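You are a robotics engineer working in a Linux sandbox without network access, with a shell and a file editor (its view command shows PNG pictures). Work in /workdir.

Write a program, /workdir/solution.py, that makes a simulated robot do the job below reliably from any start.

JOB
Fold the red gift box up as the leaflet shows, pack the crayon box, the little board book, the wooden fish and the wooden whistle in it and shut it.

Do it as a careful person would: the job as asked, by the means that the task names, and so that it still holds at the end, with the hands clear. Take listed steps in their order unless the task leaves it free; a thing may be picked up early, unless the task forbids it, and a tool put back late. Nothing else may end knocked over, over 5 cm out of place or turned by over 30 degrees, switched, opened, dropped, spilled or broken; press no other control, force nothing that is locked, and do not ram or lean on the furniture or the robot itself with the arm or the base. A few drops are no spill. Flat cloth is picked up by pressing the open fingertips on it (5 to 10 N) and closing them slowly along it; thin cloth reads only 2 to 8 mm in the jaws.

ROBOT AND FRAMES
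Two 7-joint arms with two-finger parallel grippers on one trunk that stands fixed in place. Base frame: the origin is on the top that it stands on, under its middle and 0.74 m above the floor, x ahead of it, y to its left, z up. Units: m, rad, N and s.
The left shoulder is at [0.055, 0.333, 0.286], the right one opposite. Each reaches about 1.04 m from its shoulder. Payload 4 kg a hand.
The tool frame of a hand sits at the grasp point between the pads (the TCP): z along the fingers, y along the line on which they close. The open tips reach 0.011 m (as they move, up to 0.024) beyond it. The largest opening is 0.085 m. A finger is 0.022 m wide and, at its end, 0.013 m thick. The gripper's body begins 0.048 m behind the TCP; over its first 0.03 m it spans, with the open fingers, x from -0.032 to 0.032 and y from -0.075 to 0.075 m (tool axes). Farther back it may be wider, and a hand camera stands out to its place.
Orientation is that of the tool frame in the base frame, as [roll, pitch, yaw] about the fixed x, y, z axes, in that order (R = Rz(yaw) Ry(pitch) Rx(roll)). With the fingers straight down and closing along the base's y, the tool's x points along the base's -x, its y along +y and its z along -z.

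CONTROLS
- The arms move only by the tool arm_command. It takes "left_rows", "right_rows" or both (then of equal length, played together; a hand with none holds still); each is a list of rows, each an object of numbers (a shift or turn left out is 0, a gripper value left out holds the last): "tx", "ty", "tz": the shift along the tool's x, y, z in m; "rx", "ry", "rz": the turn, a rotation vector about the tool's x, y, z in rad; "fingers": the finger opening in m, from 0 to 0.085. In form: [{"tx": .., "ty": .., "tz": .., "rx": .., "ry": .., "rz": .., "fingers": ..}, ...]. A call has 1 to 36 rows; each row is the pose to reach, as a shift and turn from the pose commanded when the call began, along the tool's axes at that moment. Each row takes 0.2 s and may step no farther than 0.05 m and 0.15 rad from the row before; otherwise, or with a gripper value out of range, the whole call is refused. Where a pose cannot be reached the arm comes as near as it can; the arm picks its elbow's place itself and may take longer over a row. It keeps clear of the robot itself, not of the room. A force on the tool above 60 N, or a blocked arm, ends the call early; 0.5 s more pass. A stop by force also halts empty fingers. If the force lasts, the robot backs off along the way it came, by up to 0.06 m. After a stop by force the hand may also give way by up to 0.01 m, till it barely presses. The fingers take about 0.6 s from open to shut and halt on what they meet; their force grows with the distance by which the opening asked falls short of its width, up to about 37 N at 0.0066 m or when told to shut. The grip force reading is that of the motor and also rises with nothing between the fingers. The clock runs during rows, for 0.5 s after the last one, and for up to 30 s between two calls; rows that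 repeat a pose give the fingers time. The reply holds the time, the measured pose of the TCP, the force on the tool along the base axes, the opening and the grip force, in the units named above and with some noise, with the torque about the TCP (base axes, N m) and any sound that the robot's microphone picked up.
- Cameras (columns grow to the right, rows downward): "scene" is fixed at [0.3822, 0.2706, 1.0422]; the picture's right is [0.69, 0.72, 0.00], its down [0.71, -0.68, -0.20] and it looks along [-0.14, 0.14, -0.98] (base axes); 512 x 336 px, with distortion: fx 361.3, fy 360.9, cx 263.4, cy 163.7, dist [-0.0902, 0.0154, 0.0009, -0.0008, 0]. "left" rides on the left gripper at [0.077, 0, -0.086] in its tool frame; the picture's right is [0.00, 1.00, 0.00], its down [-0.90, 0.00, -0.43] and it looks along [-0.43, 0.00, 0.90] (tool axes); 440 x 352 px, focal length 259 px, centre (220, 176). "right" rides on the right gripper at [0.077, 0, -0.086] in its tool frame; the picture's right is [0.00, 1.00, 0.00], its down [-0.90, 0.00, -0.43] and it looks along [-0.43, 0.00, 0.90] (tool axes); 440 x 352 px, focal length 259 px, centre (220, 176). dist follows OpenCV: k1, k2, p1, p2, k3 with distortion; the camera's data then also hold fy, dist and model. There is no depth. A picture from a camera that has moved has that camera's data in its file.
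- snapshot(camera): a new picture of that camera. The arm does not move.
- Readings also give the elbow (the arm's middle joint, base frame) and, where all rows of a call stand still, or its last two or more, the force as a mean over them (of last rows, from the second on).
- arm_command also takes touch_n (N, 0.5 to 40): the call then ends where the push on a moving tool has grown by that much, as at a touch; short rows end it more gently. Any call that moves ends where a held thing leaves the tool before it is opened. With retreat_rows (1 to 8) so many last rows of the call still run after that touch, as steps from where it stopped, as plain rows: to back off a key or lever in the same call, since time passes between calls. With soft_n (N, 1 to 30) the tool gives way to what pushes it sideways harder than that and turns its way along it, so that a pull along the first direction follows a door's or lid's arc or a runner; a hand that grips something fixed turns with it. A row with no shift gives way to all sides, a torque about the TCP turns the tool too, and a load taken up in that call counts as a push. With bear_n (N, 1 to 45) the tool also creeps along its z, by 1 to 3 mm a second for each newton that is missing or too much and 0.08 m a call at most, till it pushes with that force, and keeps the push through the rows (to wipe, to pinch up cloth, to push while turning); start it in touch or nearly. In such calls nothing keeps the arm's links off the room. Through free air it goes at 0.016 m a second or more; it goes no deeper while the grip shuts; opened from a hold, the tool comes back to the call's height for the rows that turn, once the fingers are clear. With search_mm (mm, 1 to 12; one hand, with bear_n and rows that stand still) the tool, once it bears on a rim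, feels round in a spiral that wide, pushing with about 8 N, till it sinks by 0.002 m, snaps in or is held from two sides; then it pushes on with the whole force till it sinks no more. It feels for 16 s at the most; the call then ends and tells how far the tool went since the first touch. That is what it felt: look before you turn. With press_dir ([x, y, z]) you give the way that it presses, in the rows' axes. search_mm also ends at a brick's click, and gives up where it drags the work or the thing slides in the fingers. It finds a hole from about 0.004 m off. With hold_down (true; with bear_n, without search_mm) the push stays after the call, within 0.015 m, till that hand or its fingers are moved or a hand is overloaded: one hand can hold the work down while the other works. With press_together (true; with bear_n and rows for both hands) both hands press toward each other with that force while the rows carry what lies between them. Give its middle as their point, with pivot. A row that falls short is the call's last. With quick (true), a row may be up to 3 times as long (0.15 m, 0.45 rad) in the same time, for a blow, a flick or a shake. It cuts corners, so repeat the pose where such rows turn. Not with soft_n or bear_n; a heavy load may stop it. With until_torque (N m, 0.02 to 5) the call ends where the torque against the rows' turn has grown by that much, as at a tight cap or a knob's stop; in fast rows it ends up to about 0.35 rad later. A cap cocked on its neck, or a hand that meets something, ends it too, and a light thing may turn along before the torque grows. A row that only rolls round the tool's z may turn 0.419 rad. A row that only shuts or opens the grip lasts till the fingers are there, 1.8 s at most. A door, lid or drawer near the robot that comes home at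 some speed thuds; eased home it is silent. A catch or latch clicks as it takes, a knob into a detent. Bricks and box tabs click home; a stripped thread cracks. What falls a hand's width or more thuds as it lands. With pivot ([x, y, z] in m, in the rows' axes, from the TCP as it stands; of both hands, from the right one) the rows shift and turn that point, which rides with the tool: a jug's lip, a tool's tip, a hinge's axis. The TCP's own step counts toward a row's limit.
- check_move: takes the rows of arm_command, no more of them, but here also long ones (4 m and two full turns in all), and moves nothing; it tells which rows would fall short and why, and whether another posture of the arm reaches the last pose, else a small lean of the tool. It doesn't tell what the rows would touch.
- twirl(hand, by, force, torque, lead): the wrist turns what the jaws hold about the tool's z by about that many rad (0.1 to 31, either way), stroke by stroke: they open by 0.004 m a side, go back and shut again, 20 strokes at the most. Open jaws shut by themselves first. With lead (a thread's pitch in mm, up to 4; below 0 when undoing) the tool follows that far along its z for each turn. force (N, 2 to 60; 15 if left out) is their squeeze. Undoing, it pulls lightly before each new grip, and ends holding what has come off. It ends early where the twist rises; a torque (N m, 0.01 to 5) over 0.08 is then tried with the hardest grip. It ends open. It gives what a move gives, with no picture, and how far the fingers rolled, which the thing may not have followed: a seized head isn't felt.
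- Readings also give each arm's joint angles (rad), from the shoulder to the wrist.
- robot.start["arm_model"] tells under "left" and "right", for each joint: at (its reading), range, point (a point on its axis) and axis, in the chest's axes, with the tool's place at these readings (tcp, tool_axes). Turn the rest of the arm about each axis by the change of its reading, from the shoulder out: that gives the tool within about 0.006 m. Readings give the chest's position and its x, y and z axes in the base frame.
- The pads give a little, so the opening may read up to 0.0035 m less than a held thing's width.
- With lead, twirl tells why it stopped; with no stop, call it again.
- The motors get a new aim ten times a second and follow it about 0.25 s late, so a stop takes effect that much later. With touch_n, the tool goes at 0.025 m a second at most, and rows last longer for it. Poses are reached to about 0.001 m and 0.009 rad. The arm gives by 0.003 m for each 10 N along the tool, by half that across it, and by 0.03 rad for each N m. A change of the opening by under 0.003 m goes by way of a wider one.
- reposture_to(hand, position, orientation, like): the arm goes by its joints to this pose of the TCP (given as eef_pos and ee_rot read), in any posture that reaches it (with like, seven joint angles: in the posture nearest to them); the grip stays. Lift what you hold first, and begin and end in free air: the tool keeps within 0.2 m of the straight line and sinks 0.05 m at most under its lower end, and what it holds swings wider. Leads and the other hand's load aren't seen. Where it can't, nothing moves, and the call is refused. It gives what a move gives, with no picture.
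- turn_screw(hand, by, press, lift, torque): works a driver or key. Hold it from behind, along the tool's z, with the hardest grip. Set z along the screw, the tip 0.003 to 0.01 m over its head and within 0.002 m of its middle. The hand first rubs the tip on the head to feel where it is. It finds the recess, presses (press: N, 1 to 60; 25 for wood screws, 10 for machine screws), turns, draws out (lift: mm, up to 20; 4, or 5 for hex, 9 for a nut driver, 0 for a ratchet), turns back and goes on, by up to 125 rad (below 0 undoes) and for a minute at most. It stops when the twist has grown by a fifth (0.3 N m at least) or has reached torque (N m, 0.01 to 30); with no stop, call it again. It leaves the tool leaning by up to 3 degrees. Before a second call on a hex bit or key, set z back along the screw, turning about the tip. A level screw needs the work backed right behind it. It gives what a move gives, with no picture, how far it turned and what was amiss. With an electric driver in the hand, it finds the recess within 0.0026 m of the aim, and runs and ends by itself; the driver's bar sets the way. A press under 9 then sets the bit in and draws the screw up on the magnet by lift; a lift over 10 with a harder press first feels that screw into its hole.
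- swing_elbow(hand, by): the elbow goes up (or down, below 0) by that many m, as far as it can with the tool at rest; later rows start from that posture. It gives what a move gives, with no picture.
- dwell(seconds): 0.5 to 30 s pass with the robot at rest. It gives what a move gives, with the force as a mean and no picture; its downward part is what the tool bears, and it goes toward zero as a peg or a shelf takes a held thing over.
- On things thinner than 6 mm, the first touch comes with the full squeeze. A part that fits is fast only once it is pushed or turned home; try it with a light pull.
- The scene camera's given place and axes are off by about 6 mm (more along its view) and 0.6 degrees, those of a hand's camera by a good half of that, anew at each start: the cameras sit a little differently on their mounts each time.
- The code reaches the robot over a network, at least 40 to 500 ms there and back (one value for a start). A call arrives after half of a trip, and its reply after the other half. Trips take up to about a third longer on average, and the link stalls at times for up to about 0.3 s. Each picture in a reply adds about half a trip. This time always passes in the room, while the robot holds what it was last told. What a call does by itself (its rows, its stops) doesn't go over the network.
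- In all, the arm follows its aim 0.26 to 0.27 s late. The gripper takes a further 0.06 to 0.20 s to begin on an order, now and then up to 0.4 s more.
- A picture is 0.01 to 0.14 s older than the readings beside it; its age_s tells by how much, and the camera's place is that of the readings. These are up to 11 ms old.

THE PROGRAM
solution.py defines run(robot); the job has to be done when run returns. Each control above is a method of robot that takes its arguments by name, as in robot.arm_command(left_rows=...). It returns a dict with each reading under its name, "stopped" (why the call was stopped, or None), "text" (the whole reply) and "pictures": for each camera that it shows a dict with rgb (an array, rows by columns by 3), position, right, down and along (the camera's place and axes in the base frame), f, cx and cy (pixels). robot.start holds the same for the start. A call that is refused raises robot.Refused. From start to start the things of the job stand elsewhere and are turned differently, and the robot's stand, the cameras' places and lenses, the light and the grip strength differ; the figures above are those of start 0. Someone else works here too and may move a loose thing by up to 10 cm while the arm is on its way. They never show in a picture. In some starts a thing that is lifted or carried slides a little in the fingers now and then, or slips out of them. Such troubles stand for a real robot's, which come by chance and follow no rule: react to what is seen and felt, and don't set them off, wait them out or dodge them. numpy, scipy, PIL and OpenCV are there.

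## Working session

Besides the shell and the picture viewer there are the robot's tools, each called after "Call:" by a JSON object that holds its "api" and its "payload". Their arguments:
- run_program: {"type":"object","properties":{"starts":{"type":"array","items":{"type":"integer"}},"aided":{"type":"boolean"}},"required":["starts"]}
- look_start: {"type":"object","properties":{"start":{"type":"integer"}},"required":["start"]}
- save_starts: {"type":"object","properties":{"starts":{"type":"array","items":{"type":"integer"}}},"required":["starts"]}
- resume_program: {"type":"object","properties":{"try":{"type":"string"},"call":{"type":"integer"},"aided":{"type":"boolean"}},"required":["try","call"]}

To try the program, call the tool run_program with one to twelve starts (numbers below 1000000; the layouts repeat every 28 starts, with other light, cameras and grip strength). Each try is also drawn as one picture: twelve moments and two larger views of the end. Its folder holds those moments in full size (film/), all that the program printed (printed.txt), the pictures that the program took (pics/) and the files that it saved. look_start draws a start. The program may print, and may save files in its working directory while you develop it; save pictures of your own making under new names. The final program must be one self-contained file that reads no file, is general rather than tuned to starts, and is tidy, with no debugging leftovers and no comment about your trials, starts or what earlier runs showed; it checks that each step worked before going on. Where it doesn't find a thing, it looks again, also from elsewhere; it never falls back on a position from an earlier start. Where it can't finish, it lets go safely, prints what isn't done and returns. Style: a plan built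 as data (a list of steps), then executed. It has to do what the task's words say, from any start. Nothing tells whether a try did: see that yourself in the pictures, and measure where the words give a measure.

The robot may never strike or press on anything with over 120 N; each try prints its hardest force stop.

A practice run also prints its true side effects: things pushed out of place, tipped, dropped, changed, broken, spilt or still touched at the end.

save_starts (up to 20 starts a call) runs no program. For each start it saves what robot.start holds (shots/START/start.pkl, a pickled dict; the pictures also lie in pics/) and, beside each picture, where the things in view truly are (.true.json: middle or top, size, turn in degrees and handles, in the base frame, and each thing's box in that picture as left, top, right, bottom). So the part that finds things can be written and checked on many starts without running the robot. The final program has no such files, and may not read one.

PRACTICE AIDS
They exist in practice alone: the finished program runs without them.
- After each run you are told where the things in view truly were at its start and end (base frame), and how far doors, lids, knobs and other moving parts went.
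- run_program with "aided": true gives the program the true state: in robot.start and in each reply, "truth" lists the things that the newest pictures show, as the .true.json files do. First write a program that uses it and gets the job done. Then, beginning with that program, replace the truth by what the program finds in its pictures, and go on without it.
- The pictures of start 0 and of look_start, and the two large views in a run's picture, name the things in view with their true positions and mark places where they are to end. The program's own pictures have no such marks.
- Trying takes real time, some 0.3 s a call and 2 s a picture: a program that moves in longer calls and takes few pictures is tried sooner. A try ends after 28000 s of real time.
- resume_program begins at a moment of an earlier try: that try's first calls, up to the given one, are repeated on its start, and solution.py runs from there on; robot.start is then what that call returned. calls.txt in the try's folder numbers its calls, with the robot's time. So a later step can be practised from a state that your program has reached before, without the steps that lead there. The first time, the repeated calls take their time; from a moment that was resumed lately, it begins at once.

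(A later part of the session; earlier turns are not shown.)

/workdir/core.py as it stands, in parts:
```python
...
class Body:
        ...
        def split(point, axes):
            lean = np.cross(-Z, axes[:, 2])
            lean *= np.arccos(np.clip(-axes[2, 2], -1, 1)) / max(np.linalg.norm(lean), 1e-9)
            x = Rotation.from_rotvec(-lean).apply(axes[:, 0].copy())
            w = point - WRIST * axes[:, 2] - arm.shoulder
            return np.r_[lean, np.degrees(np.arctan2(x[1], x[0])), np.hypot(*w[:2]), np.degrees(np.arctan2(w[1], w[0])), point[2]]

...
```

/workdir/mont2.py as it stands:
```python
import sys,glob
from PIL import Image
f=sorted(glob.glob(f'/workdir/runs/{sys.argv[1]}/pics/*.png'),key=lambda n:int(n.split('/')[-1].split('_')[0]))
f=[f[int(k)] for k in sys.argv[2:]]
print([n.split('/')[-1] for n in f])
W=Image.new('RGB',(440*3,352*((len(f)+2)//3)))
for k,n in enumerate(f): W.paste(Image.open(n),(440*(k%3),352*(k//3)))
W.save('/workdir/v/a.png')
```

Call:
{"api": "run_program", "payload": {"starts": [168,173,174,177,179,181,184,187,193,194]}}

```text
start 168: the program ran to its end; ended at 1910 s after 627 calls; force stops 0; side effects: none; picture: runs/085_start168/film.png
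truly, at the start (base frame, m): red gift box middle [0.251, 0.256, 0.002], turned 70.0 degrees; crayon box middle [0.234, 0.566, 0.009], turned -124.0 degrees; red gift box inside top [0.247, 0.257, 0.003], turned 70.0 degrees; little board book middle [0.336, 0.578, 0.009], turned 30.0 degrees; wooden fish middle [0.36, 0.793, 0.009], turned 17.0 degrees; wooden whistle middle [0.139, 0.643, 0.009], turned -100.0 degrees; red gift box left front ear middle [0.292, 0.113, 0.002], turned to -0.0 degrees (shut 90.0, open 0.0); red gift box left wall top middle [0.197, 0.105, 0.002], turned to 0.0 degrees (shut 90.0, open 0.0); red gift box front wall middle [0.334, 0.227, 0.002], turned to 0.0 degrees (shut 90.0, open 0.0); red gift box left inner wall middle [0.186, 0.074, 0.002], turned to 0.0 degrees (shut 90.0, open 0.0); red gift box left outer wall middle [0.208, 0.135, 0.002], turned to -0.0 degrees (shut 90.0, open 0.0); red gift box right lid wing middle [0.121, 0.418, 0.002], turned to 0.0 degrees (shut 90.0, open 0.0); red gift box left back ear middle [0.128, 0.171, 0.002], turned to 0.0 degrees (shut 90.0, open 0.0); red gift box right back ear middle [0.209, 0.399, 0.002], turned to 0.0 degrees (shut 90.0, open 0.0); red gift box right inner wall middle [0.315, 0.438, 0.002], turned to 0.0 degrees (shut 90.0, open 0.0); red gift box right front ear middle [0.373, 0.341, 0.002], turned to -0.0 degrees (shut 90.0, open 0.0)
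truly, at the end (base frame, m): red gift box right wall top middle [0.279, 0.017, 0.061], turned to 80.5 degrees (shut 90.0, open 0.0); red gift box left wall top middle [0.222, 0.199, 0.061], turned to 83.2 degrees (shut 90.0, open 0.0); red gift box right lid wing middle [0.276, 0.024, 0.036], turned to 89.0 degrees (shut 90.0, open 0.0); red gift box right inner wall middle [0.278, 0.021, 0.033], turned to 98.7 degrees (shut 90.0, open 0.0); red gift box lid middle [0.251, 0.108, 0.058], turned to 91.0 degrees (shut 90.0, open 0.0); red gift box right outer wall middle [0.28, 0.014, 0.031], turned to 89.6 degrees (shut 90.0, open 0.0); red gift box left lid wing middle [0.225, 0.19, 0.036], turned to 93.3 degrees (shut 90.0, open 0.0); red gift box left inner wall middle [0.223, 0.195, 0.032], turned to 96.1 degrees (shut 90.0, open 0.0); red gift box left outer wall middle [0.221, 0.202, 0.031], turned to 89.6 degrees (shut 90.0, open 0.0); red gift box back wall middle [0.306, 0.125, 0.031], turned to 91.3 degrees (shut 90.0, open 0.0); red gift box front wall middle [0.194, 0.09, 0.031], turned to 89.1 degrees (shut 90.0, open 0.0); pillar middle [0.175, -0.365, 0.083], turned 90.0 degrees; small candle middle [0.235, -0.355, 0.036], turned 90.0 degrees
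truly, parts that move: red gift box left front ear turns from 90 (shut) to 0 (open) degrees: -0 at the start, -20.7 to 149.4 on the way, 89.5 at the end; red gift box left wall top turns from 90 (shut) to 0 (open) degrees: 0 at the start, 0 to 97 on the way, 83.2 at the end; red gift box front wall turns from 90 (shut) to 0 (open) degrees: 0 at the start, 0 to 143.7 on the way, 89.1 at the end; red gift box left inner wall turns from 90 (shut) to 0 (open) degrees: 0 at the start, 0 to 109.1 on the way, 96.1 at the end; red gift box left outer wall turns from 90 (shut) to 0 (open) degrees: -0 at the start, -0 to 90.4 on the way, 89.6 at the end; red gift box right lid wing turns from 90 (shut) to 0 (open) degrees: 0 at the start, 0 to 148.4 on the way, 89 at the end; red gift box left back ear turns from 90 (shut) to 0 (open) degrees: 0 at the start, -25.8 to 149.6 on the way, 89.5 at the end; red gift box right back ear turns from 90 (shut) to 0 (open) degrees: 0 at the start, -25.8 to 150 on the way, 89.5 at the end
The box is folded, packed and shut.

start 173: the program ran to its end; ended at 1916 s after 631 calls; force stops 0; side effects: none; picture: runs/085_start173/film.png
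truly, at the start (base frame, m): red gift box middle [0.292, 0.297, 0.002], turned -45.0 degrees; crayon box middle [0.399, 0.678, 0.009], turned 111.0 degrees; red gift box inside top [0.294, 0.3, 0.003], turned -45.0 degrees; little board book middle [0.162, 0.756, 0.009], turned -134.0 degrees; wooden fish middle [0.285, 0.665, 0.009], turned 116.0 degrees; wooden whistle middle [0.386, 0.795, 0.009], turned 112.0 degrees; red gift box right front ear middle [0.316, 0.15, 0.002], turned to -0.0 degrees (shut 90.0, open 0.0); red gift box right inner wall middle [0.429, 0.161, 0.002], turned to 0.0 degrees (shut 90.0, open 0.0); red gift box right wall top middle [0.406, 0.184, 0.002], turned to 0.0 degrees (shut 90.0, open 0.0); red gift box right outer wall middle [0.383, 0.207, 0.002], turned to -0.0 degrees (shut 90.0, open 0.0); red gift box front wall middle [0.23, 0.234, 0.002], turned to 0.0 degrees (shut 90.0, open 0.0); red gift box right back ear middle [0.439, 0.274, 0.002], turned to 0.0 degrees (shut 90.0, open 0.0); red gift box left lid wing middle [0.338, 0.499, 0.002], turned to 0.0 degrees (shut 90.0, open 0.0); red gift box left back ear middle [0.267, 0.444, 0.002], turned to 0.0 degrees (shut 90.0, open 0.0); red gift box left inner wall middle [0.154, 0.433, 0.002], turned to 0.0 degrees (shut 90.0, open 0.0); red gift box back wall middle [0.354, 0.36, 0.002], turned to -0.0 degrees (shut 90.0, open 0.0)
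truly, at the end (base frame, m): red gift box right wall top middle [0.272, -0.03, 0.061], turned to 80.9 degrees (shut 90.0, open 0.0); red gift box left wall top middle [0.235, 0.157, 0.061], turned to 80.9 degrees (shut 90.0, open 0.0); red gift box right lid wing middle [0.27, -0.021, 0.036], turned to 91.7 degrees (shut 90.0, open 0.0); red gift box right inner wall middle [0.271, -0.026, 0.033], turned to 98.3 degrees (shut 90.0, open 0.0); red gift box right outer wall middle [0.273, -0.033, 0.031], turned to 89.6 degrees (shut 90.0, open 0.0); red gift box lid middle [0.254, 0.064, 0.058], turned to 91.0 degrees (shut 90.0, open 0.0); red gift box left lid wing middle [0.237, 0.148, 0.036], turned to 93.1 degrees (shut 90.0, open 0.0); red gift box left inner wall middle [0.236, 0.153, 0.033], turned to 98.3 degrees (shut 90.0, open 0.0); red gift box left outer wall middle [0.234, 0.16, 0.031], turned to 89.6 degrees (shut 90.0, open 0.0); red gift box back wall middle [0.311, 0.075, 0.031], turned to 91.3 degrees (shut 90.0, open 0.0); red gift box front wall middle [0.195, 0.052, 0.031], turned to 89.0 degrees (shut 90.0, open 0.0); pillar middle [0.225, -0.315, 0.083], turned 90.0 degrees; small candle middle [0.285, -0.305, 0.036], turned 90.0 degrees; spindle middle [0.226, -0.382, 0.094], turned 90.0 degrees; small candle middle [0.285, -0.355, 0.036], turned 90.0 degrees; candle block middle [0.255, -0.38, 0.01], turned 90.0 degrees
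truly, parts that move: red gift box right front ear turns from 90 (shut) to 0 (open) degrees: -0 at the start, -13.4 to 152.2 on the way, 89.5 at the end; red gift box right inner wall turns from 90 (shut) to 0 (open) degrees: 0 at the start, 0 to 99.8 on the way, 98.3 at the end; red gift box right wall top turns from 90 (shut) to 0 (open) degrees: 0 at the start, -0.3 to 89.5 on the way, 80.9 at the end; red gift box right outer wall turns from 90 (shut) to 0 (open) degrees: -0 at the start, -2.4 to 90.4 on the way, 89.6 at the end; red gift box front wall turns from 90 (shut) to 0 (open) degrees: 0 at the start, 0 to 141.2 on the way, 89 at the end; red gift box right back ear turns from 90 (shut) to 0 (open) degrees: 0 at the start, -27.8 to 148.8 on the way, 89.5 at the end; red gift box left lid wing turns from 90 (shut) to 0 (open) degrees: 0 at the start, 0 to 157 on the way, 93.1 at the end; red gift box left back ear turns from 90 (shut) to 0 (open) degrees: 0 at the start, -27.8 to 151 on the way, 89.5 at the end
Could not pack the wooden fish: the left hand was stopped: stopped in row 20 (left hand): the held thing left the tool; the commanded pose is now the measured one
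The box is folded, packed and shut.

start 174: the program ran to its end; ended at 2052 s after 727 calls; force stops 0; side effects: none; picture: runs/085_start174/film.png
truly, at the start (base frame, m): red gift box middle [0.205, -0.218, 0.002], turned 78.0 degrees; crayon box middle [0.389, -0.652, 0.009], turned -117.0 degrees; red gift box inside top [0.201, -0.217, 0.003], turned 78.0 degrees; little board book middle [0.393, -0.259, 0.009], turned -123.0 degrees; wooden fish middle [0.509, -0.441, 0.009], turned -134.0 degrees; wooden whistle middle [0.378, -0.405, 0.009], turned -130.0 degrees; gift box leaflet middle [0.422, -0.011, 0.133], turned -51.0 degrees; red gift box left front ear middle [0.266, -0.354, 0.002], turned to -0.0 degrees (shut 90.0, open 0.0); red gift box right front ear middle [0.314, -0.117, 0.002], turned to -0.0 degrees (shut 90.0, open 0.0); red gift box left inner wall middle [0.166, -0.407, 0.002], turned to 0.0 degrees (shut 90.0, open 0.0); red gift box left wall top middle [0.173, -0.376, 0.002], turned to 0.0 degrees (shut 90.0, open 0.0); red gift box left outer wall middle [0.179, -0.343, 0.002], turned to -0.0 degrees (shut 90.0, open 0.0); red gift box right inner wall middle [0.243, -0.029, 0.002], turned to 0.0 degrees (shut 90.0, open 0.0); red gift box right wall top middle [0.237, -0.06, 0.002], turned to 0.0 degrees (shut 90.0, open 0.0); red gift box right outer wall middle [0.23, -0.093, 0.002], turned to -0.0 degrees (shut 90.0, open 0.0); red gift box front wall middle [0.291, -0.236, 0.002], turned to 0.0 degrees (shut 90.0, open 0.0)
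truly, at the end (base frame, m): red gift box middle [0.53, -0.37, 0.002], turned 63.0 degrees; crayon box middle [0.504, -0.413, 0.012], turned -28.0 degrees; little board book middle [0.516, -0.355, 0.012], turned -118.0 degrees; wooden fish middle [0.533, -0.311, 0.012], turned 152.0 degrees; wooden whistle middle [0.57, -0.358, 0.012], turned 62.0 degrees; red gift box back wall middle [0.478, -0.343, 0.031], turned to 91.3 degrees (shut 90.0, open 0.0); red gift box lid middle [0.53, -0.369, 0.058], turned to 91.0 degrees (shut 90.0, open 0.0); red gift box left lid wing middle [0.49, -0.446, 0.036], turned to 92.4 degrees (shut 90.0, open 0.0); red gift box right lid wing middle [0.57, -0.293, 0.036], turned to 91.3 degrees (shut 90.0, open 0.0); red gift box left wall top middle [0.486, -0.454, 0.061], turned to 80.4 degrees (shut 90.0, open 0.0); red gift box right wall top middle [0.574, -0.285, 0.061], turned to 81.6 degrees (shut 90.0, open 0.0); red gift box left inner wall middle [0.488, -0.451, 0.033], turned to 98.8 degrees (shut 90.0, open 0.0); red gift box right inner wall middle [0.572, -0.288, 0.033], turned to 97.6 degrees (shut 90.0, open 0.0); red gift box left outer wall middle [0.484, -0.457, 0.031], turned to 89.6 degrees (shut 90.0, open 0.0); red gift box right outer wall middle [0.575, -0.282, 0.031], turned to 89.6 degrees (shut 90.0, open 0.0); red gift box left front ear middle [0.516, -0.469, 0.03], turned to 89.5 degrees (shut 90.0, open 0.0)
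truly, parts that move: red gift box left front ear turns from 90 (shut) to 0 (open) degrees: -0 at the start, -20.7 to 153.1 on the way, 89.5 at the end; red gift box right front ear turns from 90 (shut) to 0 (open) degrees: -0 at the start, -20.7 to 153.2 on the way, 89.5 at the end; red gift box left inner wall turns from 90 (shut) to 0 (open) degrees: 0 at the start, -1.6 to 108.1 on the way, 98.8 at the end; red gift box left wall top turns from 90 (shut) to 0 (open) degrees: 0 at the start, 0 to 93.2 on the way, 80.4 at the end; red gift box left outer wall turns from 90 (shut) to 0 (open) degrees: -0 at the start, -0 to 90.4 on the way, 89.6 at the end; red gift box right inner wall turns from 90 (shut) to 0 (open) degrees: 0 at the start, 0 to 106.5 on the way, 97.6 at the end; red gift box right wall top turns from 90 (shut) to 0 (open) degrees: 0 at the start, -0.6 to 92.1 on the way, 81.6 at the end; red gift box right outer wall turns from 90 (shut) to 0 (open) degrees: -0 at the start, -1.3 to 90.4 on the way, 89.6 at the end
Could not roll the left wall over its ears and lock it: the card did not lock
The box is folded, packed and shut.

start 177: the program ran to its end; ended at 2019 s after 702 calls; force stops 1, the hardest at 60 N; side effects: none; picture: runs/085_start177/film.png
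truly, at the start (base frame, m): red gift box middle [0.314, 0.353, 0.002], turned 67.0 degrees; crayon box middle [0.062, 0.622, 0.009], turned -19.0 degrees; red gift box inside top [0.31, 0.355, 0.003], turned 67.0 degrees; little board book middle [0.035, 0.748, 0.009], turned -110.0 degrees; wooden fish middle [0.147, 0.723, 0.009], turned -108.0 degrees; wooden whistle middle [0.288, 0.622, 0.009], turned 50.0 degrees; red gift box left front ear middle [0.347, 0.208, 0.002], turned to -0.0 degrees (shut 90.0, open 0.0); red gift box right outer wall middle [0.364, 0.471, 0.002], turned to -0.0 degrees (shut 90.0, open 0.0); red gift box right wall top middle [0.377, 0.501, 0.002], turned to 0.0 degrees (shut 90.0, open 0.0); red gift box right front ear middle [0.442, 0.43, 0.002], turned to -0.0 degrees (shut 90.0, open 0.0); red gift box left inner wall middle [0.238, 0.176, 0.002], turned to 0.0 degrees (shut 90.0, open 0.0); red gift box right inner wall middle [0.39, 0.531, 0.002], turned to 0.0 degrees (shut 90.0, open 0.0); red gift box left wall top middle [0.251, 0.206, 0.002], turned to 0.0 degrees (shut 90.0, open 0.0); red gift box right back ear middle [0.281, 0.499, 0.002], turned to 0.0 degrees (shut 90.0, open 0.0); red gift box left outer wall middle [0.264, 0.236, 0.002], turned to -0.0 degrees (shut 90.0, open 0.0); red gift box front wall middle [0.395, 0.319, 0.002], turned to 0.0 degrees (shut 90.0, open 0.0)
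truly, at the end (base frame, m): red gift box right wall top middle [0.289, -0.017, 0.061], turned to 82.3 degrees (shut 90.0, open 0.0); red gift box left wall top middle [0.248, 0.169, 0.061], turned to 82.0 degrees (shut 90.0, open 0.0); red gift box right lid wing middle [0.287, -0.007, 0.036], turned to 94.4 degrees (shut 90.0, open 0.0); red gift box right inner wall middle [0.288, -0.013, 0.032], turned to 96.9 degrees (shut 90.0, open 0.0); red gift box right outer wall middle [0.29, -0.02, 0.031], turned to 89.6 degrees (shut 90.0, open 0.0); red gift box lid middle [0.269, 0.076, 0.058], turned to 91.0 degrees (shut 90.0, open 0.0); red gift box left lid wing middle [0.25, 0.161, 0.036], turned to 89.0 degrees (shut 90.0, open 0.0); red gift box left inner wall middle [0.249, 0.165, 0.032], turned to 97.2 degrees (shut 90.0, open 0.0); red gift box left outer wall middle [0.247, 0.172, 0.031], turned to 89.6 degrees (shut 90.0, open 0.0); red gift box back wall middle [0.325, 0.088, 0.031], turned to 91.3 degrees (shut 90.0, open 0.0); red gift box front wall middle [0.21, 0.063, 0.031], turned to 89.0 degrees (shut 90.0, open 0.0); pillar middle [0.225, -0.315, 0.083], turned 90.0 degrees; small candle middle [0.285, -0.305, 0.036], turned 90.0 degrees; spindle middle [0.226, -0.382, 0.094], turned 90.0 degrees; small candle middle [0.285, -0.355, 0.036], turned 90.0 degrees; candle block middle [0.255, -0.38, 0.01], turned 90.0 degrees
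truly, parts that move: red gift box left front ear turns from 90 (shut) to 0 (open) degrees: -0 at the start, -0.8 to 153.2 on the way, 89.5 at the end; red gift box right outer wall turns from 90 (shut) to 0 (open) degrees: -0 at the start, -0.4 to 90.4 on the way, 89.6 at the end; red gift box right wall top turns from 90 (shut) to 0 (open) degrees: 0 at the start, -0.3 to 94.6 on the way, 82.3 at the end; red gift box right front ear turns from 90 (shut) to 0 (open) degrees: -0 at the start, -11.4 to 152.6 on the way, 89.5 at the end; red gift box left inner wall turns from 90 (shut) to 0 (open) degrees: 0 at the start, 0 to 109.3 on the way, 97.2 at the end; red gift box right inner wall turns from 90 (shut) to 0 (open) degrees: 0 at the start, 0 to 98.8 on the way, 96.9 at the end; red gift box left wall top turns from 90 (shut) to 0 (open) degrees: 0 at the start, 0 to 96.8 on the way, 82 at the end; red gift box right back ear turns from 90 (shut) to 0 (open) degrees: 0 at the start, -27.8 to 150.6 on the way, 89.5 at the end
Could not raise the front wall: the left hand was stopped: stopped in row 10 (right hand): the force on the tool passed its limit at 60 N (the readings are from after the stop); the commanded pose is now the measured one
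The box is folded, packed and shut.

start 179: the program ran to its end; ended at 2033 s after 634 calls; force stops 0; side effects: none; picture: runs/085_start179/film.png
truly, at the start (base frame, m): red gift box middle [0.241, 0.261, 0.002], turned 72.0 degrees; crayon box middle [0.058, 0.679, 0.009], turned 125.0 degrees; red gift box inside top [0.238, 0.262, 0.003], turned 72.0 degrees; little board book middle [0.114, 0.787, 0.009], turned 88.0 degrees; wooden fish middle [0.289, 0.58, 0.009], turned 96.0 degrees; wooden whistle middle [0.391, 0.621, 0.009], turned 82.0 degrees; red gift box left front ear middle [0.287, 0.119, 0.002], turned to -0.0 degrees (shut 90.0, open 0.0); red gift box right inner wall middle [0.301, 0.445, 0.002], turned to 0.0 degrees (shut 90.0, open 0.0); red gift box left wall top middle [0.192, 0.108, 0.002], turned to 0.0 degrees (shut 90.0, open 0.0); red gift box left inner wall middle [0.181, 0.078, 0.002], turned to 0.0 degrees (shut 90.0, open 0.0); red gift box front wall middle [0.325, 0.234, 0.002], turned to 0.0 degrees (shut 90.0, open 0.0); red gift box left outer wall middle [0.202, 0.14, 0.002], turned to -0.0 degrees (shut 90.0, open 0.0); red gift box right wall top middle [0.291, 0.414, 0.002], turned to 0.0 degrees (shut 90.0, open 0.0); red gift box right outer wall middle [0.281, 0.383, 0.002], turned to -0.0 degrees (shut 90.0, open 0.0); red gift box right front ear middle [0.362, 0.349, 0.002], turned to -0.0 degrees (shut 90.0, open 0.0); red gift box right back ear middle [0.196, 0.403, 0.002], turned to 0.0 degrees (shut 90.0, open 0.0)
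truly, at the end (base frame, m): red gift box right wall top middle [0.27, -0.011, 0.061], turned to 81.3 degrees (shut 90.0, open 0.0); red gift box left wall top middle [0.228, 0.175, 0.061], turned to 80.9 degrees (shut 90.0, open 0.0); red gift box right lid wing middle [0.268, -0.002, 0.036], turned to 91.4 degrees (shut 90.0, open 0.0); red gift box right inner wall middle [0.269, -0.007, 0.033], turned to 97.9 degrees (shut 90.0, open 0.0); red gift box right outer wall middle [0.27, -0.014, 0.031], turned to 89.6 degrees (shut 90.0, open 0.0); red gift box lid middle [0.249, 0.082, 0.058], turned to 91.0 degrees (shut 90.0, open 0.0); red gift box left lid wing middle [0.23, 0.166, 0.036], turned to 91.8 degrees (shut 90.0, open 0.0); red gift box left inner wall middle [0.229, 0.171, 0.033], turned to 98.3 degrees (shut 90.0, open 0.0); red gift box left outer wall middle [0.228, 0.178, 0.031], turned to 89.6 degrees (shut 90.0, open 0.0); red gift box back wall middle [0.306, 0.095, 0.031], turned to 91.3 degrees (shut 90.0, open 0.0); red gift box front wall middle [0.191, 0.069, 0.031], turned to 89.1 degrees (shut 90.0, open 0.0); red gift box tuck flap middle [0.194, 0.07, 0.03], turned to 88.6 degrees (shut 90.0, open 0.0); small candle middle [0.235, -0.355, 0.036], turned 90.0 degrees
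truly, parts that move: red gift box left front ear turns from 90 (shut) to 0 (open) degrees: -0 at the start, -17.4 to 152.9 on the way, 89.5 at the end; red gift box right inner wall turns from 90 (shut) to 0 (open) degrees: 0 at the start, 0 to 108 on the way, 97.9 at the end; red gift box left wall top turns from 90 (shut) to 0 (open) degrees: 0 at the start, -0.1 to 95.6 on the way, 80.9 at the end; red gift box left inner wall turns from 90 (shut) to 0 (open) degrees: 0 at the start, 0 to 109.4 on the way, 98.3 at the end; red gift box front wall turns from 90 (shut) to 0 (open) degrees: 0 at the start, 0 to 142.5 on the way, 89.1 at the end; red gift box left outer wall turns from 90 (shut) to 0 (open) degrees: -0 at the start, -0 to 90.4 on the way, 89.6 at the end; red gift box right wall top turns from 90 (shut) to 0 (open) degrees: 0 at the start, -0.5 to 92.1 on the way, 81.3 at the end; red gift box right outer wall turns from 90 (shut) to 0 (open) degrees: -0 at the start, -1.9 to 90.4 on the way, 89.6 at the end
The box is folded, packed and shut.

start 181: the program ran to its end; ended at 1936 s after 663 calls; force stops 0; side effects: none; picture: runs/085_start181/film.png
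truly, at the start (base frame, m): red gift box middle [0.237, 0.236, 0.002], turned 72.0 degrees; crayon box middle [0.13, 0.669, 0.009], turned -96.0 degrees; red gift box inside top [0.233, 0.237, 0.003], turned 72.0 degrees; little board book middle [0.102, 0.556, 0.009], turned -73.0 degrees; wooden fish middle [-0.008, 0.455, 0.009], turned 64.0 degrees; wooden whistle middle [0.23, 0.569, 0.009], turned 92.0 degrees; red gift box left front ear middle [0.282, 0.093, 0.002], turned to -0.0 degrees (shut 90.0, open 0.0); red gift box left wall top middle [0.186, 0.083, 0.002], turned to 0.0 degrees (shut 90.0, open 0.0); red gift box left inner wall middle [0.176, 0.052, 0.002], turned to 0.0 degrees (shut 90.0, open 0.0); red gift box front wall middle [0.321, 0.208, 0.002], turned to 0.0 degrees (shut 90.0, open 0.0); red gift box left outer wall middle [0.197, 0.114, 0.002], turned to -0.0 degrees (shut 90.0, open 0.0); red gift box left back ear middle [0.116, 0.148, 0.002], turned to 0.0 degrees (shut 90.0, open 0.0)
truly, at the end (base frame, m): red gift box right wall top middle [0.28, -0.026, 0.061], turned to 82.4 degrees (shut 90.0, open 0.0); red gift box left wall top middle [0.246, 0.162, 0.061], turned to 81.2 degrees (shut 90.0, open 0.0); red gift box right lid wing middle [0.279, -0.018, 0.036], turned to 89.2 degrees (shut 90.0, open 0.0); red gift box right inner wall middle [0.279, -0.022, 0.032], turned to 96.9 degrees (shut 90.0, open 0.0); red gift box right outer wall middle [0.281, -0.029, 0.031], turned to 89.6 degrees (shut 90.0, open 0.0); red gift box lid middle [0.263, 0.068, 0.058], turned to 91.0 degrees (shut 90.0, open 0.0); red gift box left lid wing middle [0.247, 0.153, 0.036], turned to 92.0 degrees (shut 90.0, open 0.0);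 red gift box left inner wall middle [0.246, 0.158, 0.033], turned to 98.0 degrees (shut 90.0, open 0.0); red gift box left outer wall middle [0.245, 0.165, 0.031], turned to 89.6 degrees (shut 90.0, open 0.0); red gift box back wall middle [0.32, 0.079, 0.031], turned to 91.3 degrees (shut 90.0, open 0.0); red gift box front wall middle [0.204, 0.057, 0.031], turned to 89.1 degrees (shut 90.0, open 0.0)
truly, parts that move: red gift box left front ear turns from 90 (shut) to 0 (open) degrees: -0 at the start, -7.3 to 153.7 on the way, 89.5 at the end; red gift box left wall top turns from 90 (shut) to 0 (open) degrees: 0 at the start, -0.5 to 97.3 on the way, 81.2 at the end; red gift box left inner wall turns from 90 (shut) to 0 (open) degrees: 0 at the start, 0 to 108.9 on the way, 98 at the end; red gift box front wall turns from 90 (shut) to 0 (open) degrees: 0 at the start, 0 to 142.9 on the way, 89.1 at the end; red gift box left outer wall turns from 90 (shut) to 0 (open) degrees: -0 at the start, -1.4 to 90.4 on the way, 89.6 at the end; red gift box left back ear turns from 90 (shut) to 0 (open) degrees: 0 at the start, -27.8 to 149.6 on the way, 89.5 at the end; red gift box back wall turns from 90 (shut) to 0 (open) degrees: -0 at the start, -0 to 147.6 on the way, 91.3 at the end; red gift box left lid wing turns from 90 (shut) to 0 (open) degrees: 0 at the start, -0.5 to 155.1 on the way, 92 at the end
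The box is folded, packed and shut.

start 184: the program ran to its end; ended at 1691 s after 590 calls; force stops 0; side effects: none; picture: runs/085_start184/film.png
truly, at the start (base frame, m): red gift box middle [0.298, 0.322, 0.002], turned 113.0 degrees; crayon box middle [0.221, 0.705, 0.009], turned -153.0 degrees; red gift box inside top [0.294, 0.32, 0.003], turned 113.0 degrees; little board book middle [0.0, 0.78, 0.009], turned -54.0 degrees; wooden fish middle [0.028, 0.685, 0.009], turned 39.0 degrees; wooden whistle middle [0.348, 0.665, 0.009], turned 66.0 degrees; red gift box right front ear middle [0.332, 0.467, 0.002], turned to -0.0 degrees (shut 90.0, open 0.0); red gift box left inner wall middle [0.372, 0.143, 0.002], turned to 0.0 degrees (shut 90.0, open 0.0); red gift box right inner wall middle [0.224, 0.5, 0.002], turned to 0.0 degrees (shut 90.0, open 0.0); red gift box right wall top middle [0.236, 0.471, 0.002], turned to 0.0 degrees (shut 90.0, open 0.0); red gift box right outer wall middle [0.249, 0.44, 0.002], turned to -0.0 degrees (shut 90.0, open 0.0); red gift box left wall top middle [0.359, 0.173, 0.002], turned to 0.0 degrees (shut 90.0, open 0.0); red gift box front wall middle [0.379, 0.356, 0.002], turned to 0.0 degrees (shut 90.0, open 0.0); red gift box left outer wall middle [0.347, 0.204, 0.002], turned to -0.0 degrees (shut 90.0, open 0.0); red gift box left back ear middle [0.264, 0.177, 0.002], turned to 0.0 degrees (shut 90.0, open 0.0); red gift box left front ear middle [0.425, 0.243, 0.002], turned to -0.0 degrees (shut 90.0, open 0.0)
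truly, at the end (base frame, m): red gift box middle [0.256, 0.061, 0.002], turned -80.0 degrees; red gift box right wall top middle [0.272, -0.033, 0.061], turned to 81.0 degrees (shut 90.0, open 0.0); red gift box left wall top middle [0.239, 0.154, 0.061], turned to 81.2 degrees (shut 90.0, open 0.0); red gift box right lid wing middle [0.27, -0.023, 0.037], turned to 96.3 degrees (shut 90.0, open 0.0); red gift box right inner wall middle [0.272, -0.029, 0.033], turned to 98.2 degrees (shut 90.0, open 0.0); red gift box right outer wall middle [0.273, -0.036, 0.031], turned to 89.6 degrees (shut 90.0, open 0.0); red gift box lid middle [0.256, 0.061, 0.058], turned to 91.0 degrees (shut 90.0, open 0.0); red gift box left lid wing middle [0.241, 0.144, 0.037], turned to 96.3 degrees (shut 90.0, open 0.0); red gift box left inner wall middle [0.24, 0.151, 0.033], turned to 98.0 degrees (shut 90.0, open 0.0); red gift box left outer wall middle [0.238, 0.158, 0.031], turned to 89.6 degrees (shut 90.0, open 0.0); red gift box back wall middle [0.313, 0.071, 0.031], turned to 91.3 degrees (shut 90.0, open 0.0); red gift box front wall middle [0.197, 0.05, 0.031], turned to 89.1 degrees (shut 90.0, open 0.0); pillar middle [0.225, -0.315, 0.083], turned 90.0 degrees; small candle middle [0.285, -0.305, 0.036], turned 90.0 degrees; spindle middle [0.226, -0.382, 0.094], turned 90.0 degrees; small candle middle [0.285, -0.355, 0.036], turned 90.0 degrees
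truly, parts that move: red gift box right front ear turns from 90 (shut) to 0 (open) degrees: -0 at the start, -22.5 to 152.4 on the way, 89.5 at the end; red gift box left inner wall turns from 90 (shut) to 0 (open) degrees: 0 at the start, 0 to 109 on the way, 98 at the end; red gift box right inner wall turns from 90 (shut) to 0 (open) degrees: 0 at the start, 0 to 109.5 on the way, 98.2 at the end; red gift box right wall top turns from 90 (shut) to 0 (open) degrees: 0 at the start, -0.3 to 92.4 on the way, 81 at the end; red gift box right outer wall turns from 90 (shut) to 0 (open) degrees: -0 at the start, -1.1 to 90.4 on the way, 89.6 at the end; red gift box left wall top turns from 90 (shut) to 0 (open) degrees: 0 at the start, 0 to 94.1 on the way, 81.2 at the end; red gift box front wall turns from 90 (shut) to 0 (open) degrees: 0 at the start, 0 to 144.3 on the way, 89.1 at the end; red gift box left outer wall turns from 90 (shut) to 0 (open) degrees: -0 at the start, -0 to 90.4 on the way, 89.6 at the end
The box is folded, packed and shut.

start 187: the program ran to its end; ended at 1886 s after 619 calls; force stops 0; side effects: none; picture: runs/085_start187/film.png
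truly, at the start (base frame, m): red gift box middle [0.19, -0.132, 0.002], turned 74.0 degrees; crayon box middle [0.132, 0.149, 0.009], turned 124.0 degrees; red gift box inside top [0.186, -0.131, 0.003], turned 74.0 degrees; little board book middle [0.034, 0.24, 0.009], turned 3.0 degrees; wooden fish middle [0.158, 0.348, 0.009], turned 132.0 degrees; wooden whistle middle [0.252, 0.289, 0.009], turned -88.0 degrees; red gift box right front ear middle [0.307, -0.04, 0.002], turned to -0.0 degrees (shut 90.0, open 0.0); red gift box right inner wall middle [0.243, 0.053, 0.002], turned to 0.0 degrees (shut 90.0, open 0.0); red gift box right wall top middle [0.234, 0.022, 0.002], turned to 0.0 degrees (shut 90.0, open 0.0); red gift box right outer wall middle [0.225, -0.009, 0.002], turned to -0.0 degrees (shut 90.0, open 0.0); red gift box front wall middle [0.274, -0.157, 0.002], turned to 0.0 degrees (shut 90.0, open 0.0); red gift box right back ear middle [0.139, 0.008, 0.002], turned to 0.0 degrees (shut 90.0, open 0.0); red gift box back wall middle [0.104, -0.108, 0.002], turned to -0.0 degrees (shut 90.0, open 0.0); red gift box left front ear middle [0.24, -0.273, 0.002], turned to -0.0 degrees (shut 90.0, open 0.0); red gift box right lid wing middle [0.05, 0.021, 0.002], turned to 0.0 degrees (shut 90.0, open 0.0); red gift box left outer wall middle [0.154, -0.255, 0.002], turned to -0.0 degrees (shut 90.0, open 0.0)
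truly, at the end (base frame, m): red gift box right wall top middle [0.292, 0.018, 0.061], turned to 81.7 degrees (shut 90.0, open 0.0); red gift box left wall top middle [0.236, 0.2, 0.061], turned to 82.0 degrees (shut 90.0, open 0.0); red gift box right lid wing middle [0.289, 0.026, 0.036], turned to 92.7 degrees (shut 90.0, open 0.0); red gift box right inner wall middle [0.291, 0.021, 0.033], turned to 97.5 degrees (shut 90.0, open 0.0); red gift box right outer wall middle [0.293, 0.014, 0.031], turned to 89.6 degrees (shut 90.0, open 0.0); red gift box lid middle [0.265, 0.109, 0.058], turned to 91.0 degrees (shut 90.0, open 0.0); red gift box left lid wing middle [0.239, 0.192, 0.036], turned to 89.0 degrees (shut 90.0, open 0.0); red gift box left inner wall middle [0.237, 0.196, 0.032], turned to 97.3 degrees (shut 90.0, open 0.0); red gift box left outer wall middle [0.235, 0.203, 0.031], turned to 89.6 degrees (shut 90.0, open 0.0); red gift box front wall middle [0.207, 0.091, 0.031], turned to 89.1 degrees (shut 90.0, open 0.0); red gift box back wall middle [0.32, 0.126, 0.031], turned to 91.3 degrees (shut 90.0, open 0.0)
truly, parts that move: red gift box right front ear turns from 90 (shut) to 0 (open) degrees: -0 at the start, -22.1 to 151.2 on the way, 89.5 at the end; red gift box right inner wall turns from 90 (shut) to 0 (open) degrees: 0 at the start, 0 to 108.8 on the way, 97.5 at the end; red gift box right wall top turns from 90 (shut) to 0 (open) degrees: 0 at the start, -0.5 to 92.3 on the way, 81.7 at the end; red gift box right outer wall turns from 90 (shut) to 0 (open) degrees: -0 at the start, -1.3 to 90.4 on the way, 89.6 at the end; red gift box front wall turns from 90 (shut) to 0 (open) degrees: 0 at the start, 0 to 144.2 on the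 way, 89.1 at the end; red gift box right back ear turns from 90 (shut) to 0 (open) degrees: 0 at the start, -27.8 to 149.6 on the way, 89.5 at the end; red gift box back wall turns from 90 (shut) to 0 (open) degrees: -0 at the start, -0 to 147.4 on the way, 91.3 at the end; red gift box left front ear turns from 90 (shut) to 0 (open) degrees: -0 at the start, -9.7 to 149.8 on the way, 89.5 at the end
The box is folded, packed and shut.

start 193: the program ran to its end; ended at 1961 s after 686 calls; force stops 0; side effects: none; picture: runs/085_start193/film.png
truly, at the start (base frame, m): red gift box middle [0.257, -0.177, 0.002], turned 74.0 degrees; crayon box middle [0.049, 0.139, 0.009], turned 146.0 degrees; red gift box inside top [0.253, -0.176, 0.003], turned 74.0 degrees; little board book middle [0.229, 0.32, 0.009], turned -158.0 degrees; wooden fish middle [0.233, 0.184, 0.009], turned 62.0 degrees; wooden whistle middle [0.319, 0.193, 0.009], turned 38.0 degrees; red gift box right front ear middle [0.374, -0.085, 0.002], turned to -0.0 degrees (shut 90.0, open 0.0); red gift box right wall top middle [0.302, -0.022, 0.002], turned to 0.0 degrees (shut 90.0, open 0.0); red gift box right outer wall middle [0.293, -0.054, 0.002], turned to -0.0 degrees (shut 90.0, open 0.0); red gift box front wall middle [0.342, -0.201, 0.002], turned to 0.0 degrees (shut 90.0, open 0.0); red gift box right inner wall middle [0.311, 0.009, 0.002], turned to 0.0 degrees (shut 90.0, open 0.0); red gift box right back ear middle [0.207, -0.036, 0.002], turned to 0.0 degrees (shut 90.0, open 0.0); red gift box left front ear middle [0.307, -0.317, 0.002], turned to -0.0 degrees (shut 90.0, open 0.0); red gift box back wall middle [0.172, -0.152, 0.002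], turned to -0.0 degrees (shut 90.0, open 0.0); red gift box left outer wall middle [0.222, -0.3, 0.002], turned to -0.0 degrees (shut 90.0, open 0.0); red gift box right lid wing middle [0.118, -0.023, 0.002], turned to 0.0 degrees (shut 90.0, open 0.0)
truly, at the end (base frame, m): red gift box right wall top middle [0.259, -0.039, 0.061], turned to 80.9 degrees (shut 90.0, open 0.0); red gift box left wall top middle [0.229, 0.149, 0.061], turned to 81.3 degrees (shut 90.0, open 0.0); red gift box right lid wing middle [0.257, -0.031, 0.036], turned to 91.4 degrees (shut 90.0, open 0.0); red gift box right inner wall middle [0.258, -0.036, 0.033], turned to 98.3 degrees (shut 90.0, open 0.0); red gift box lid middle [0.244, 0.055, 0.058], turned to 91.0 degrees (shut 90.0, open 0.0); red gift box right outer wall middle [0.259, -0.043, 0.031], turned to 89.6 degrees (shut 90.0, open 0.0); red gift box left lid wing middle [0.231, 0.14, 0.036], turned to 92.3 degrees (shut 90.0, open 0.0); red gift box left inner wall middle [0.23, 0.145, 0.033], turned to 97.9 degrees (shut 90.0, open 0.0); red gift box left outer wall middle [0.229, 0.152, 0.031], turned to 89.6 degrees (shut 90.0, open 0.0); red gift box front wall middle [0.185, 0.045, 0.031], turned to 89.1 degrees (shut 90.0, open 0.0); red gift box tuck flap middle [0.188, 0.046, 0.03], turned to 88.6 degrees (shut 90.0, open 0.0); red gift box back wall middle [0.302, 0.064, 0.031], turned to 91.3 degrees (shut 90.0, open 0.0)
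truly, parts that move: red gift box right front ear turns from 90 (shut) to 0 (open) degrees: -0 at the start, -21.6 to 148.9 on the way, 89.5 at the end; red gift box right wall top turns from 90 (shut) to 0 (open) degrees: 0 at the start, -0.6 to 91.6 on the way, 80.9 at the end; red gift box right outer wall turns from 90 (shut) to 0 (open) degrees: -0 at the start, -0.8 to 90.4 on the way, 89.6 at the end; red gift box front wall turns from 90 (shut) to 0 (open) degrees: 0 at the start, 0 to 144 on the way, 89.1 at the end; red gift box right inner wall turns from 90 (shut) to 0 (open) degrees: 0 at the start, 0 to 109.1 on the way, 98.3 at the end; red gift box right back ear turns from 90 (shut) to 0 (open) degrees: 0 at the start, -27.9 to 152 on the way, 89.5 at the end; red gift box left front ear turns from 90 (shut) to 0 (open) degrees: -0 at the start, -9.3 to 152.2 on the way, 89.5 at the end; red gift box back wall turns from 90 (shut) to 0 (open) degrees: -0 at the start, -0 to 148.1 on the way, 91.3 at the end
The box is folded, packed and shut.

start 194: the program ran to its end; ended at 1526 s after 575 calls; force stops 0; side effects: none; picture: runs/085_start194/film.png
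truly, at the start (base frame, m): red gift box middle [0.162, 0.135, 0.002], turned 28.0 degrees; crayon box middle [0.026, -0.121, 0.009], turned 143.0 degrees; little board book middle [0.229, -0.079, 0.009], turned 5.0 degrees; wooden fish middle [0.287, -0.307, 0.009], turned -19.0 degrees; wooden whistle middle [0.323, -0.016, 0.009], turned -135.0 degrees; gift box leaflet middle [0.492, 0.083, 0.133], turned -90.0 degrees; red gift box right inner wall middle [0.333, 0.225, 0.002], turned to 0.0 degrees (shut 90.0, open 0.0); red gift box right wall top middle [0.304, 0.21, 0.002], turned to 0.0 degrees (shut 90.0, open 0.0); red gift box right front ear middle [0.309, 0.115, 0.002], turned to -0.0 degrees (shut 90.0, open 0.0); red gift box right outer wall middle [0.275, 0.195, 0.002], turned to -0.0 degrees (shut 90.0, open 0.0); red gift box right back ear middle [0.228, 0.269, 0.002], turned to 0.0 degrees (shut 90.0, open 0.0); red gift box front wall middle [0.203, 0.057, 0.002], turned to 0.0 degrees (shut 90.0, open 0.0); red gift box right lid wing middle [0.176, 0.342, 0.002], turned to 0.0 degrees (shut 90.0, open 0.0); red gift box back wall middle [0.12, 0.214, 0.002], turned to -0.0 degrees (shut 90.0, open 0.0)
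truly, at the end (base frame, m): red gift box middle [0.352, 0.482, 0.002], turned 86.0 degrees; crayon box middle [0.141, -0.103, 0.009], turned 144.0 degrees; red gift box inside top [0.348, 0.482, 0.003], turned 86.0 degrees; little board book middle [0.229, -0.079, 0.009], turned 5.0 degrees; wooden fish middle [0.287, -0.307, 0.009], turned -19.0 degrees; wooden whistle middle [0.323, -0.016, 0.009], turned -135.0 degrees; red gift box left lid wing middle [0.292, 0.377, 0.118], turned to -0.7 degrees (shut 90.0, open 0.0); red gift box tuck flap middle [0.314, 0.484, 0.199], turned to -0.2 degrees (shut 90.0, open 0.0); red gift box left wall top middle [0.346, 0.387, 0.061], turned to 80.3 degrees (shut 90.0, open 0.0); red gift box lid middle [0.299, 0.485, 0.117], turned to 13.5 degrees (shut 90.0, open 0.0); red gift box left outer wall middle [0.346, 0.384, 0.031], turned to 89.6 degrees (shut 90.0, open 0.0); red gift box left inner wall middle [0.346, 0.391, 0.033], turned to 98.9 degrees (shut 90.0, open 0.0); gift box leaflet middle [0.492, 0.083, 0.133], turned -90.0 degrees; red gift box back wall middle [0.291, 0.486, 0.031], turned to 86.5 degrees (shut 90.0, open 0.0); red gift box front wall middle [0.411, 0.478, 0.031], turned to 90.0 degrees (shut 90.0, open 0.0); red gift box right lid wing middle [0.307, 0.594, 0.118], turned to 0.5 degrees (shut 90.0, open 0.0)
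truly, parts that move: red gift box right inner wall turns from 90 (shut) to 0 (open) degrees: 0 at the start, -1.1 to 109.7 on the way, 98.1 at the end; red gift box right wall top turns from 90 (shut) to 0 (open) degrees: 0 at the start, 0 to 84 on the way, 81.1 at the end; red gift box right front ear turns from 90 (shut) to 0 (open) degrees: -0 at the start, -22.8 to 151 on the way, 89.5 at the end; red gift box right outer wall turns from 90 (shut) to 0 (open) degrees: -0 at the start, -0.1 to 90.4 on the way, 89.6 at the end; red gift box right back ear turns from 90 (shut) to 0 (open) degrees: 0 at the start, -17.5 to 146.9 on the way, 89.5 at the end; red gift box front wall turns from 90 (shut) to 0 (open) degrees: 0 at the start, 0 to 144.4 on the way, 90 at the end; red gift box right lid wing turns from 90 (shut) to 0 (open) degrees: 0 at the start, 0 to 0.5 on the way, 0.5 at the end; red gift box back wall turns from 90 (shut) to 0 (open) degrees: -0 at the start, -0 to 143.8 on the way, 86.5 at the end
Could not roll the right wall over its ears and lock it: the card did not lock
Could not pack the crayon box: the fingers met something on their way down
Could not pack the crayon box: the box is not where it was
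Could not pack the crayon box: the box is not where it was
Could not pack the crayon box: the box is not where it was
Could not pack the crayon box: the box is not where it was
Could not pack the crayon box: the box is not where it was
Not done: pack the crayon box; pack the board book; pack the wooden fish; pack the wooden whistle; draw the toys out of the way of the lid's flaps; fold the lid's right wing; fold the lid's left wing; fold the tuck flap; shut the lid
```

View /workdir/runs/085_start194/film.png

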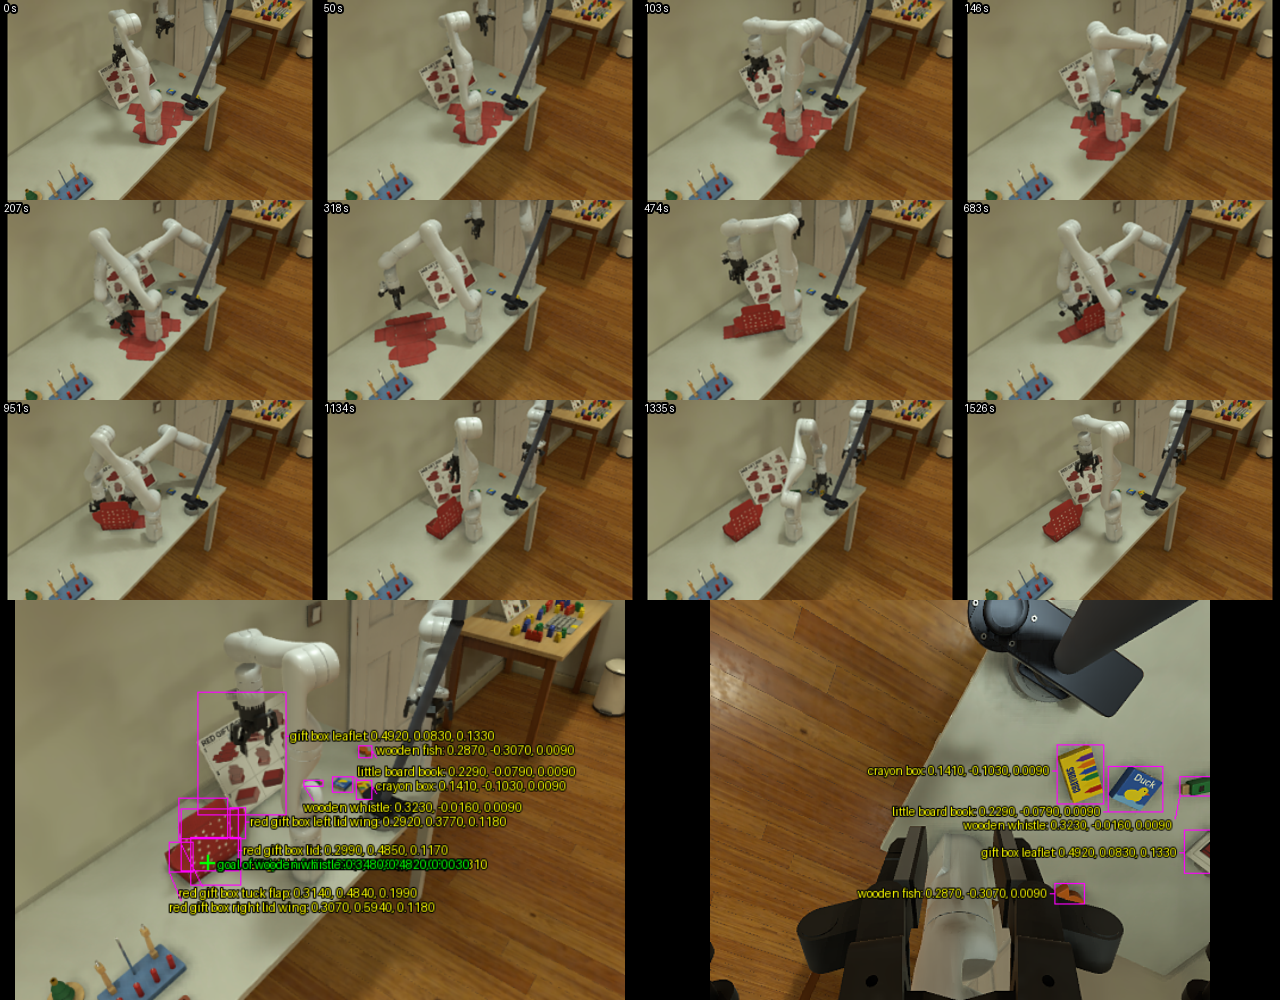

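```bash
cd /workdir; ls runs/085_start194/pics | grep png | tail -42 | tr '\n' ' '; grep -n "stop\|touch" runs/085_start194/calls.txt | tail -30 | cut -c1-200; head -5 runs/085_start194/calls.txt | cut -c1-200
```

```text
357_left.png 359_left.png 361_left.png 363_left.png 369_right.png 408_left.png 410_left.png 413_left.png 422_left.png 424_left.png 427_left.png 458_left.png 461_left.png 465_right.png 478_left.png 481_left.png 493_left.png 496_left.png 498_left.png 504_left.png 506_left.png 514_left.png 527_left.png 530_left.png 532_left.png 535_left.png 541_left.png 554_left.png 556_left.png 558_left.png 561_left.png 569_left.png 580_left.png 582_left.png 584_left.png 586_left.png 594_left.png 605_left.png 607_left.png 609_left.png 612_left.png 620_left.png 1 0.8 s arm_command
2 1.6 s arm_command
3 4.0 s swing_elbow
4 5.4 s arm_command
5 5.4 s snapshot
```

```bash
cd /workdir && n=$(ls runs/085_start194/pics/*.png | wc -l); python mont2.py 085_start194 $(python -c "
import glob
f=sorted(glob.glob('runs/085_start194/pics/*.png'),key=lambda n:int(n.split('/')[-1].split('_')[0]))
k=[n.split('/')[-1].split('_')[0] for n in f]
print(*[k.index(x) for x in '458 461 478 481 493 496 498 504 514 527 541 569'.split()])")
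```

```text
['458_left.png', '461_left.png', '478_left.png', '481_left.png', '493_left.png', '496_left.png', '498_left.png', '504_left.png', '514_left.png', '527_left.png', '541_left.png', '569_left.png']
```

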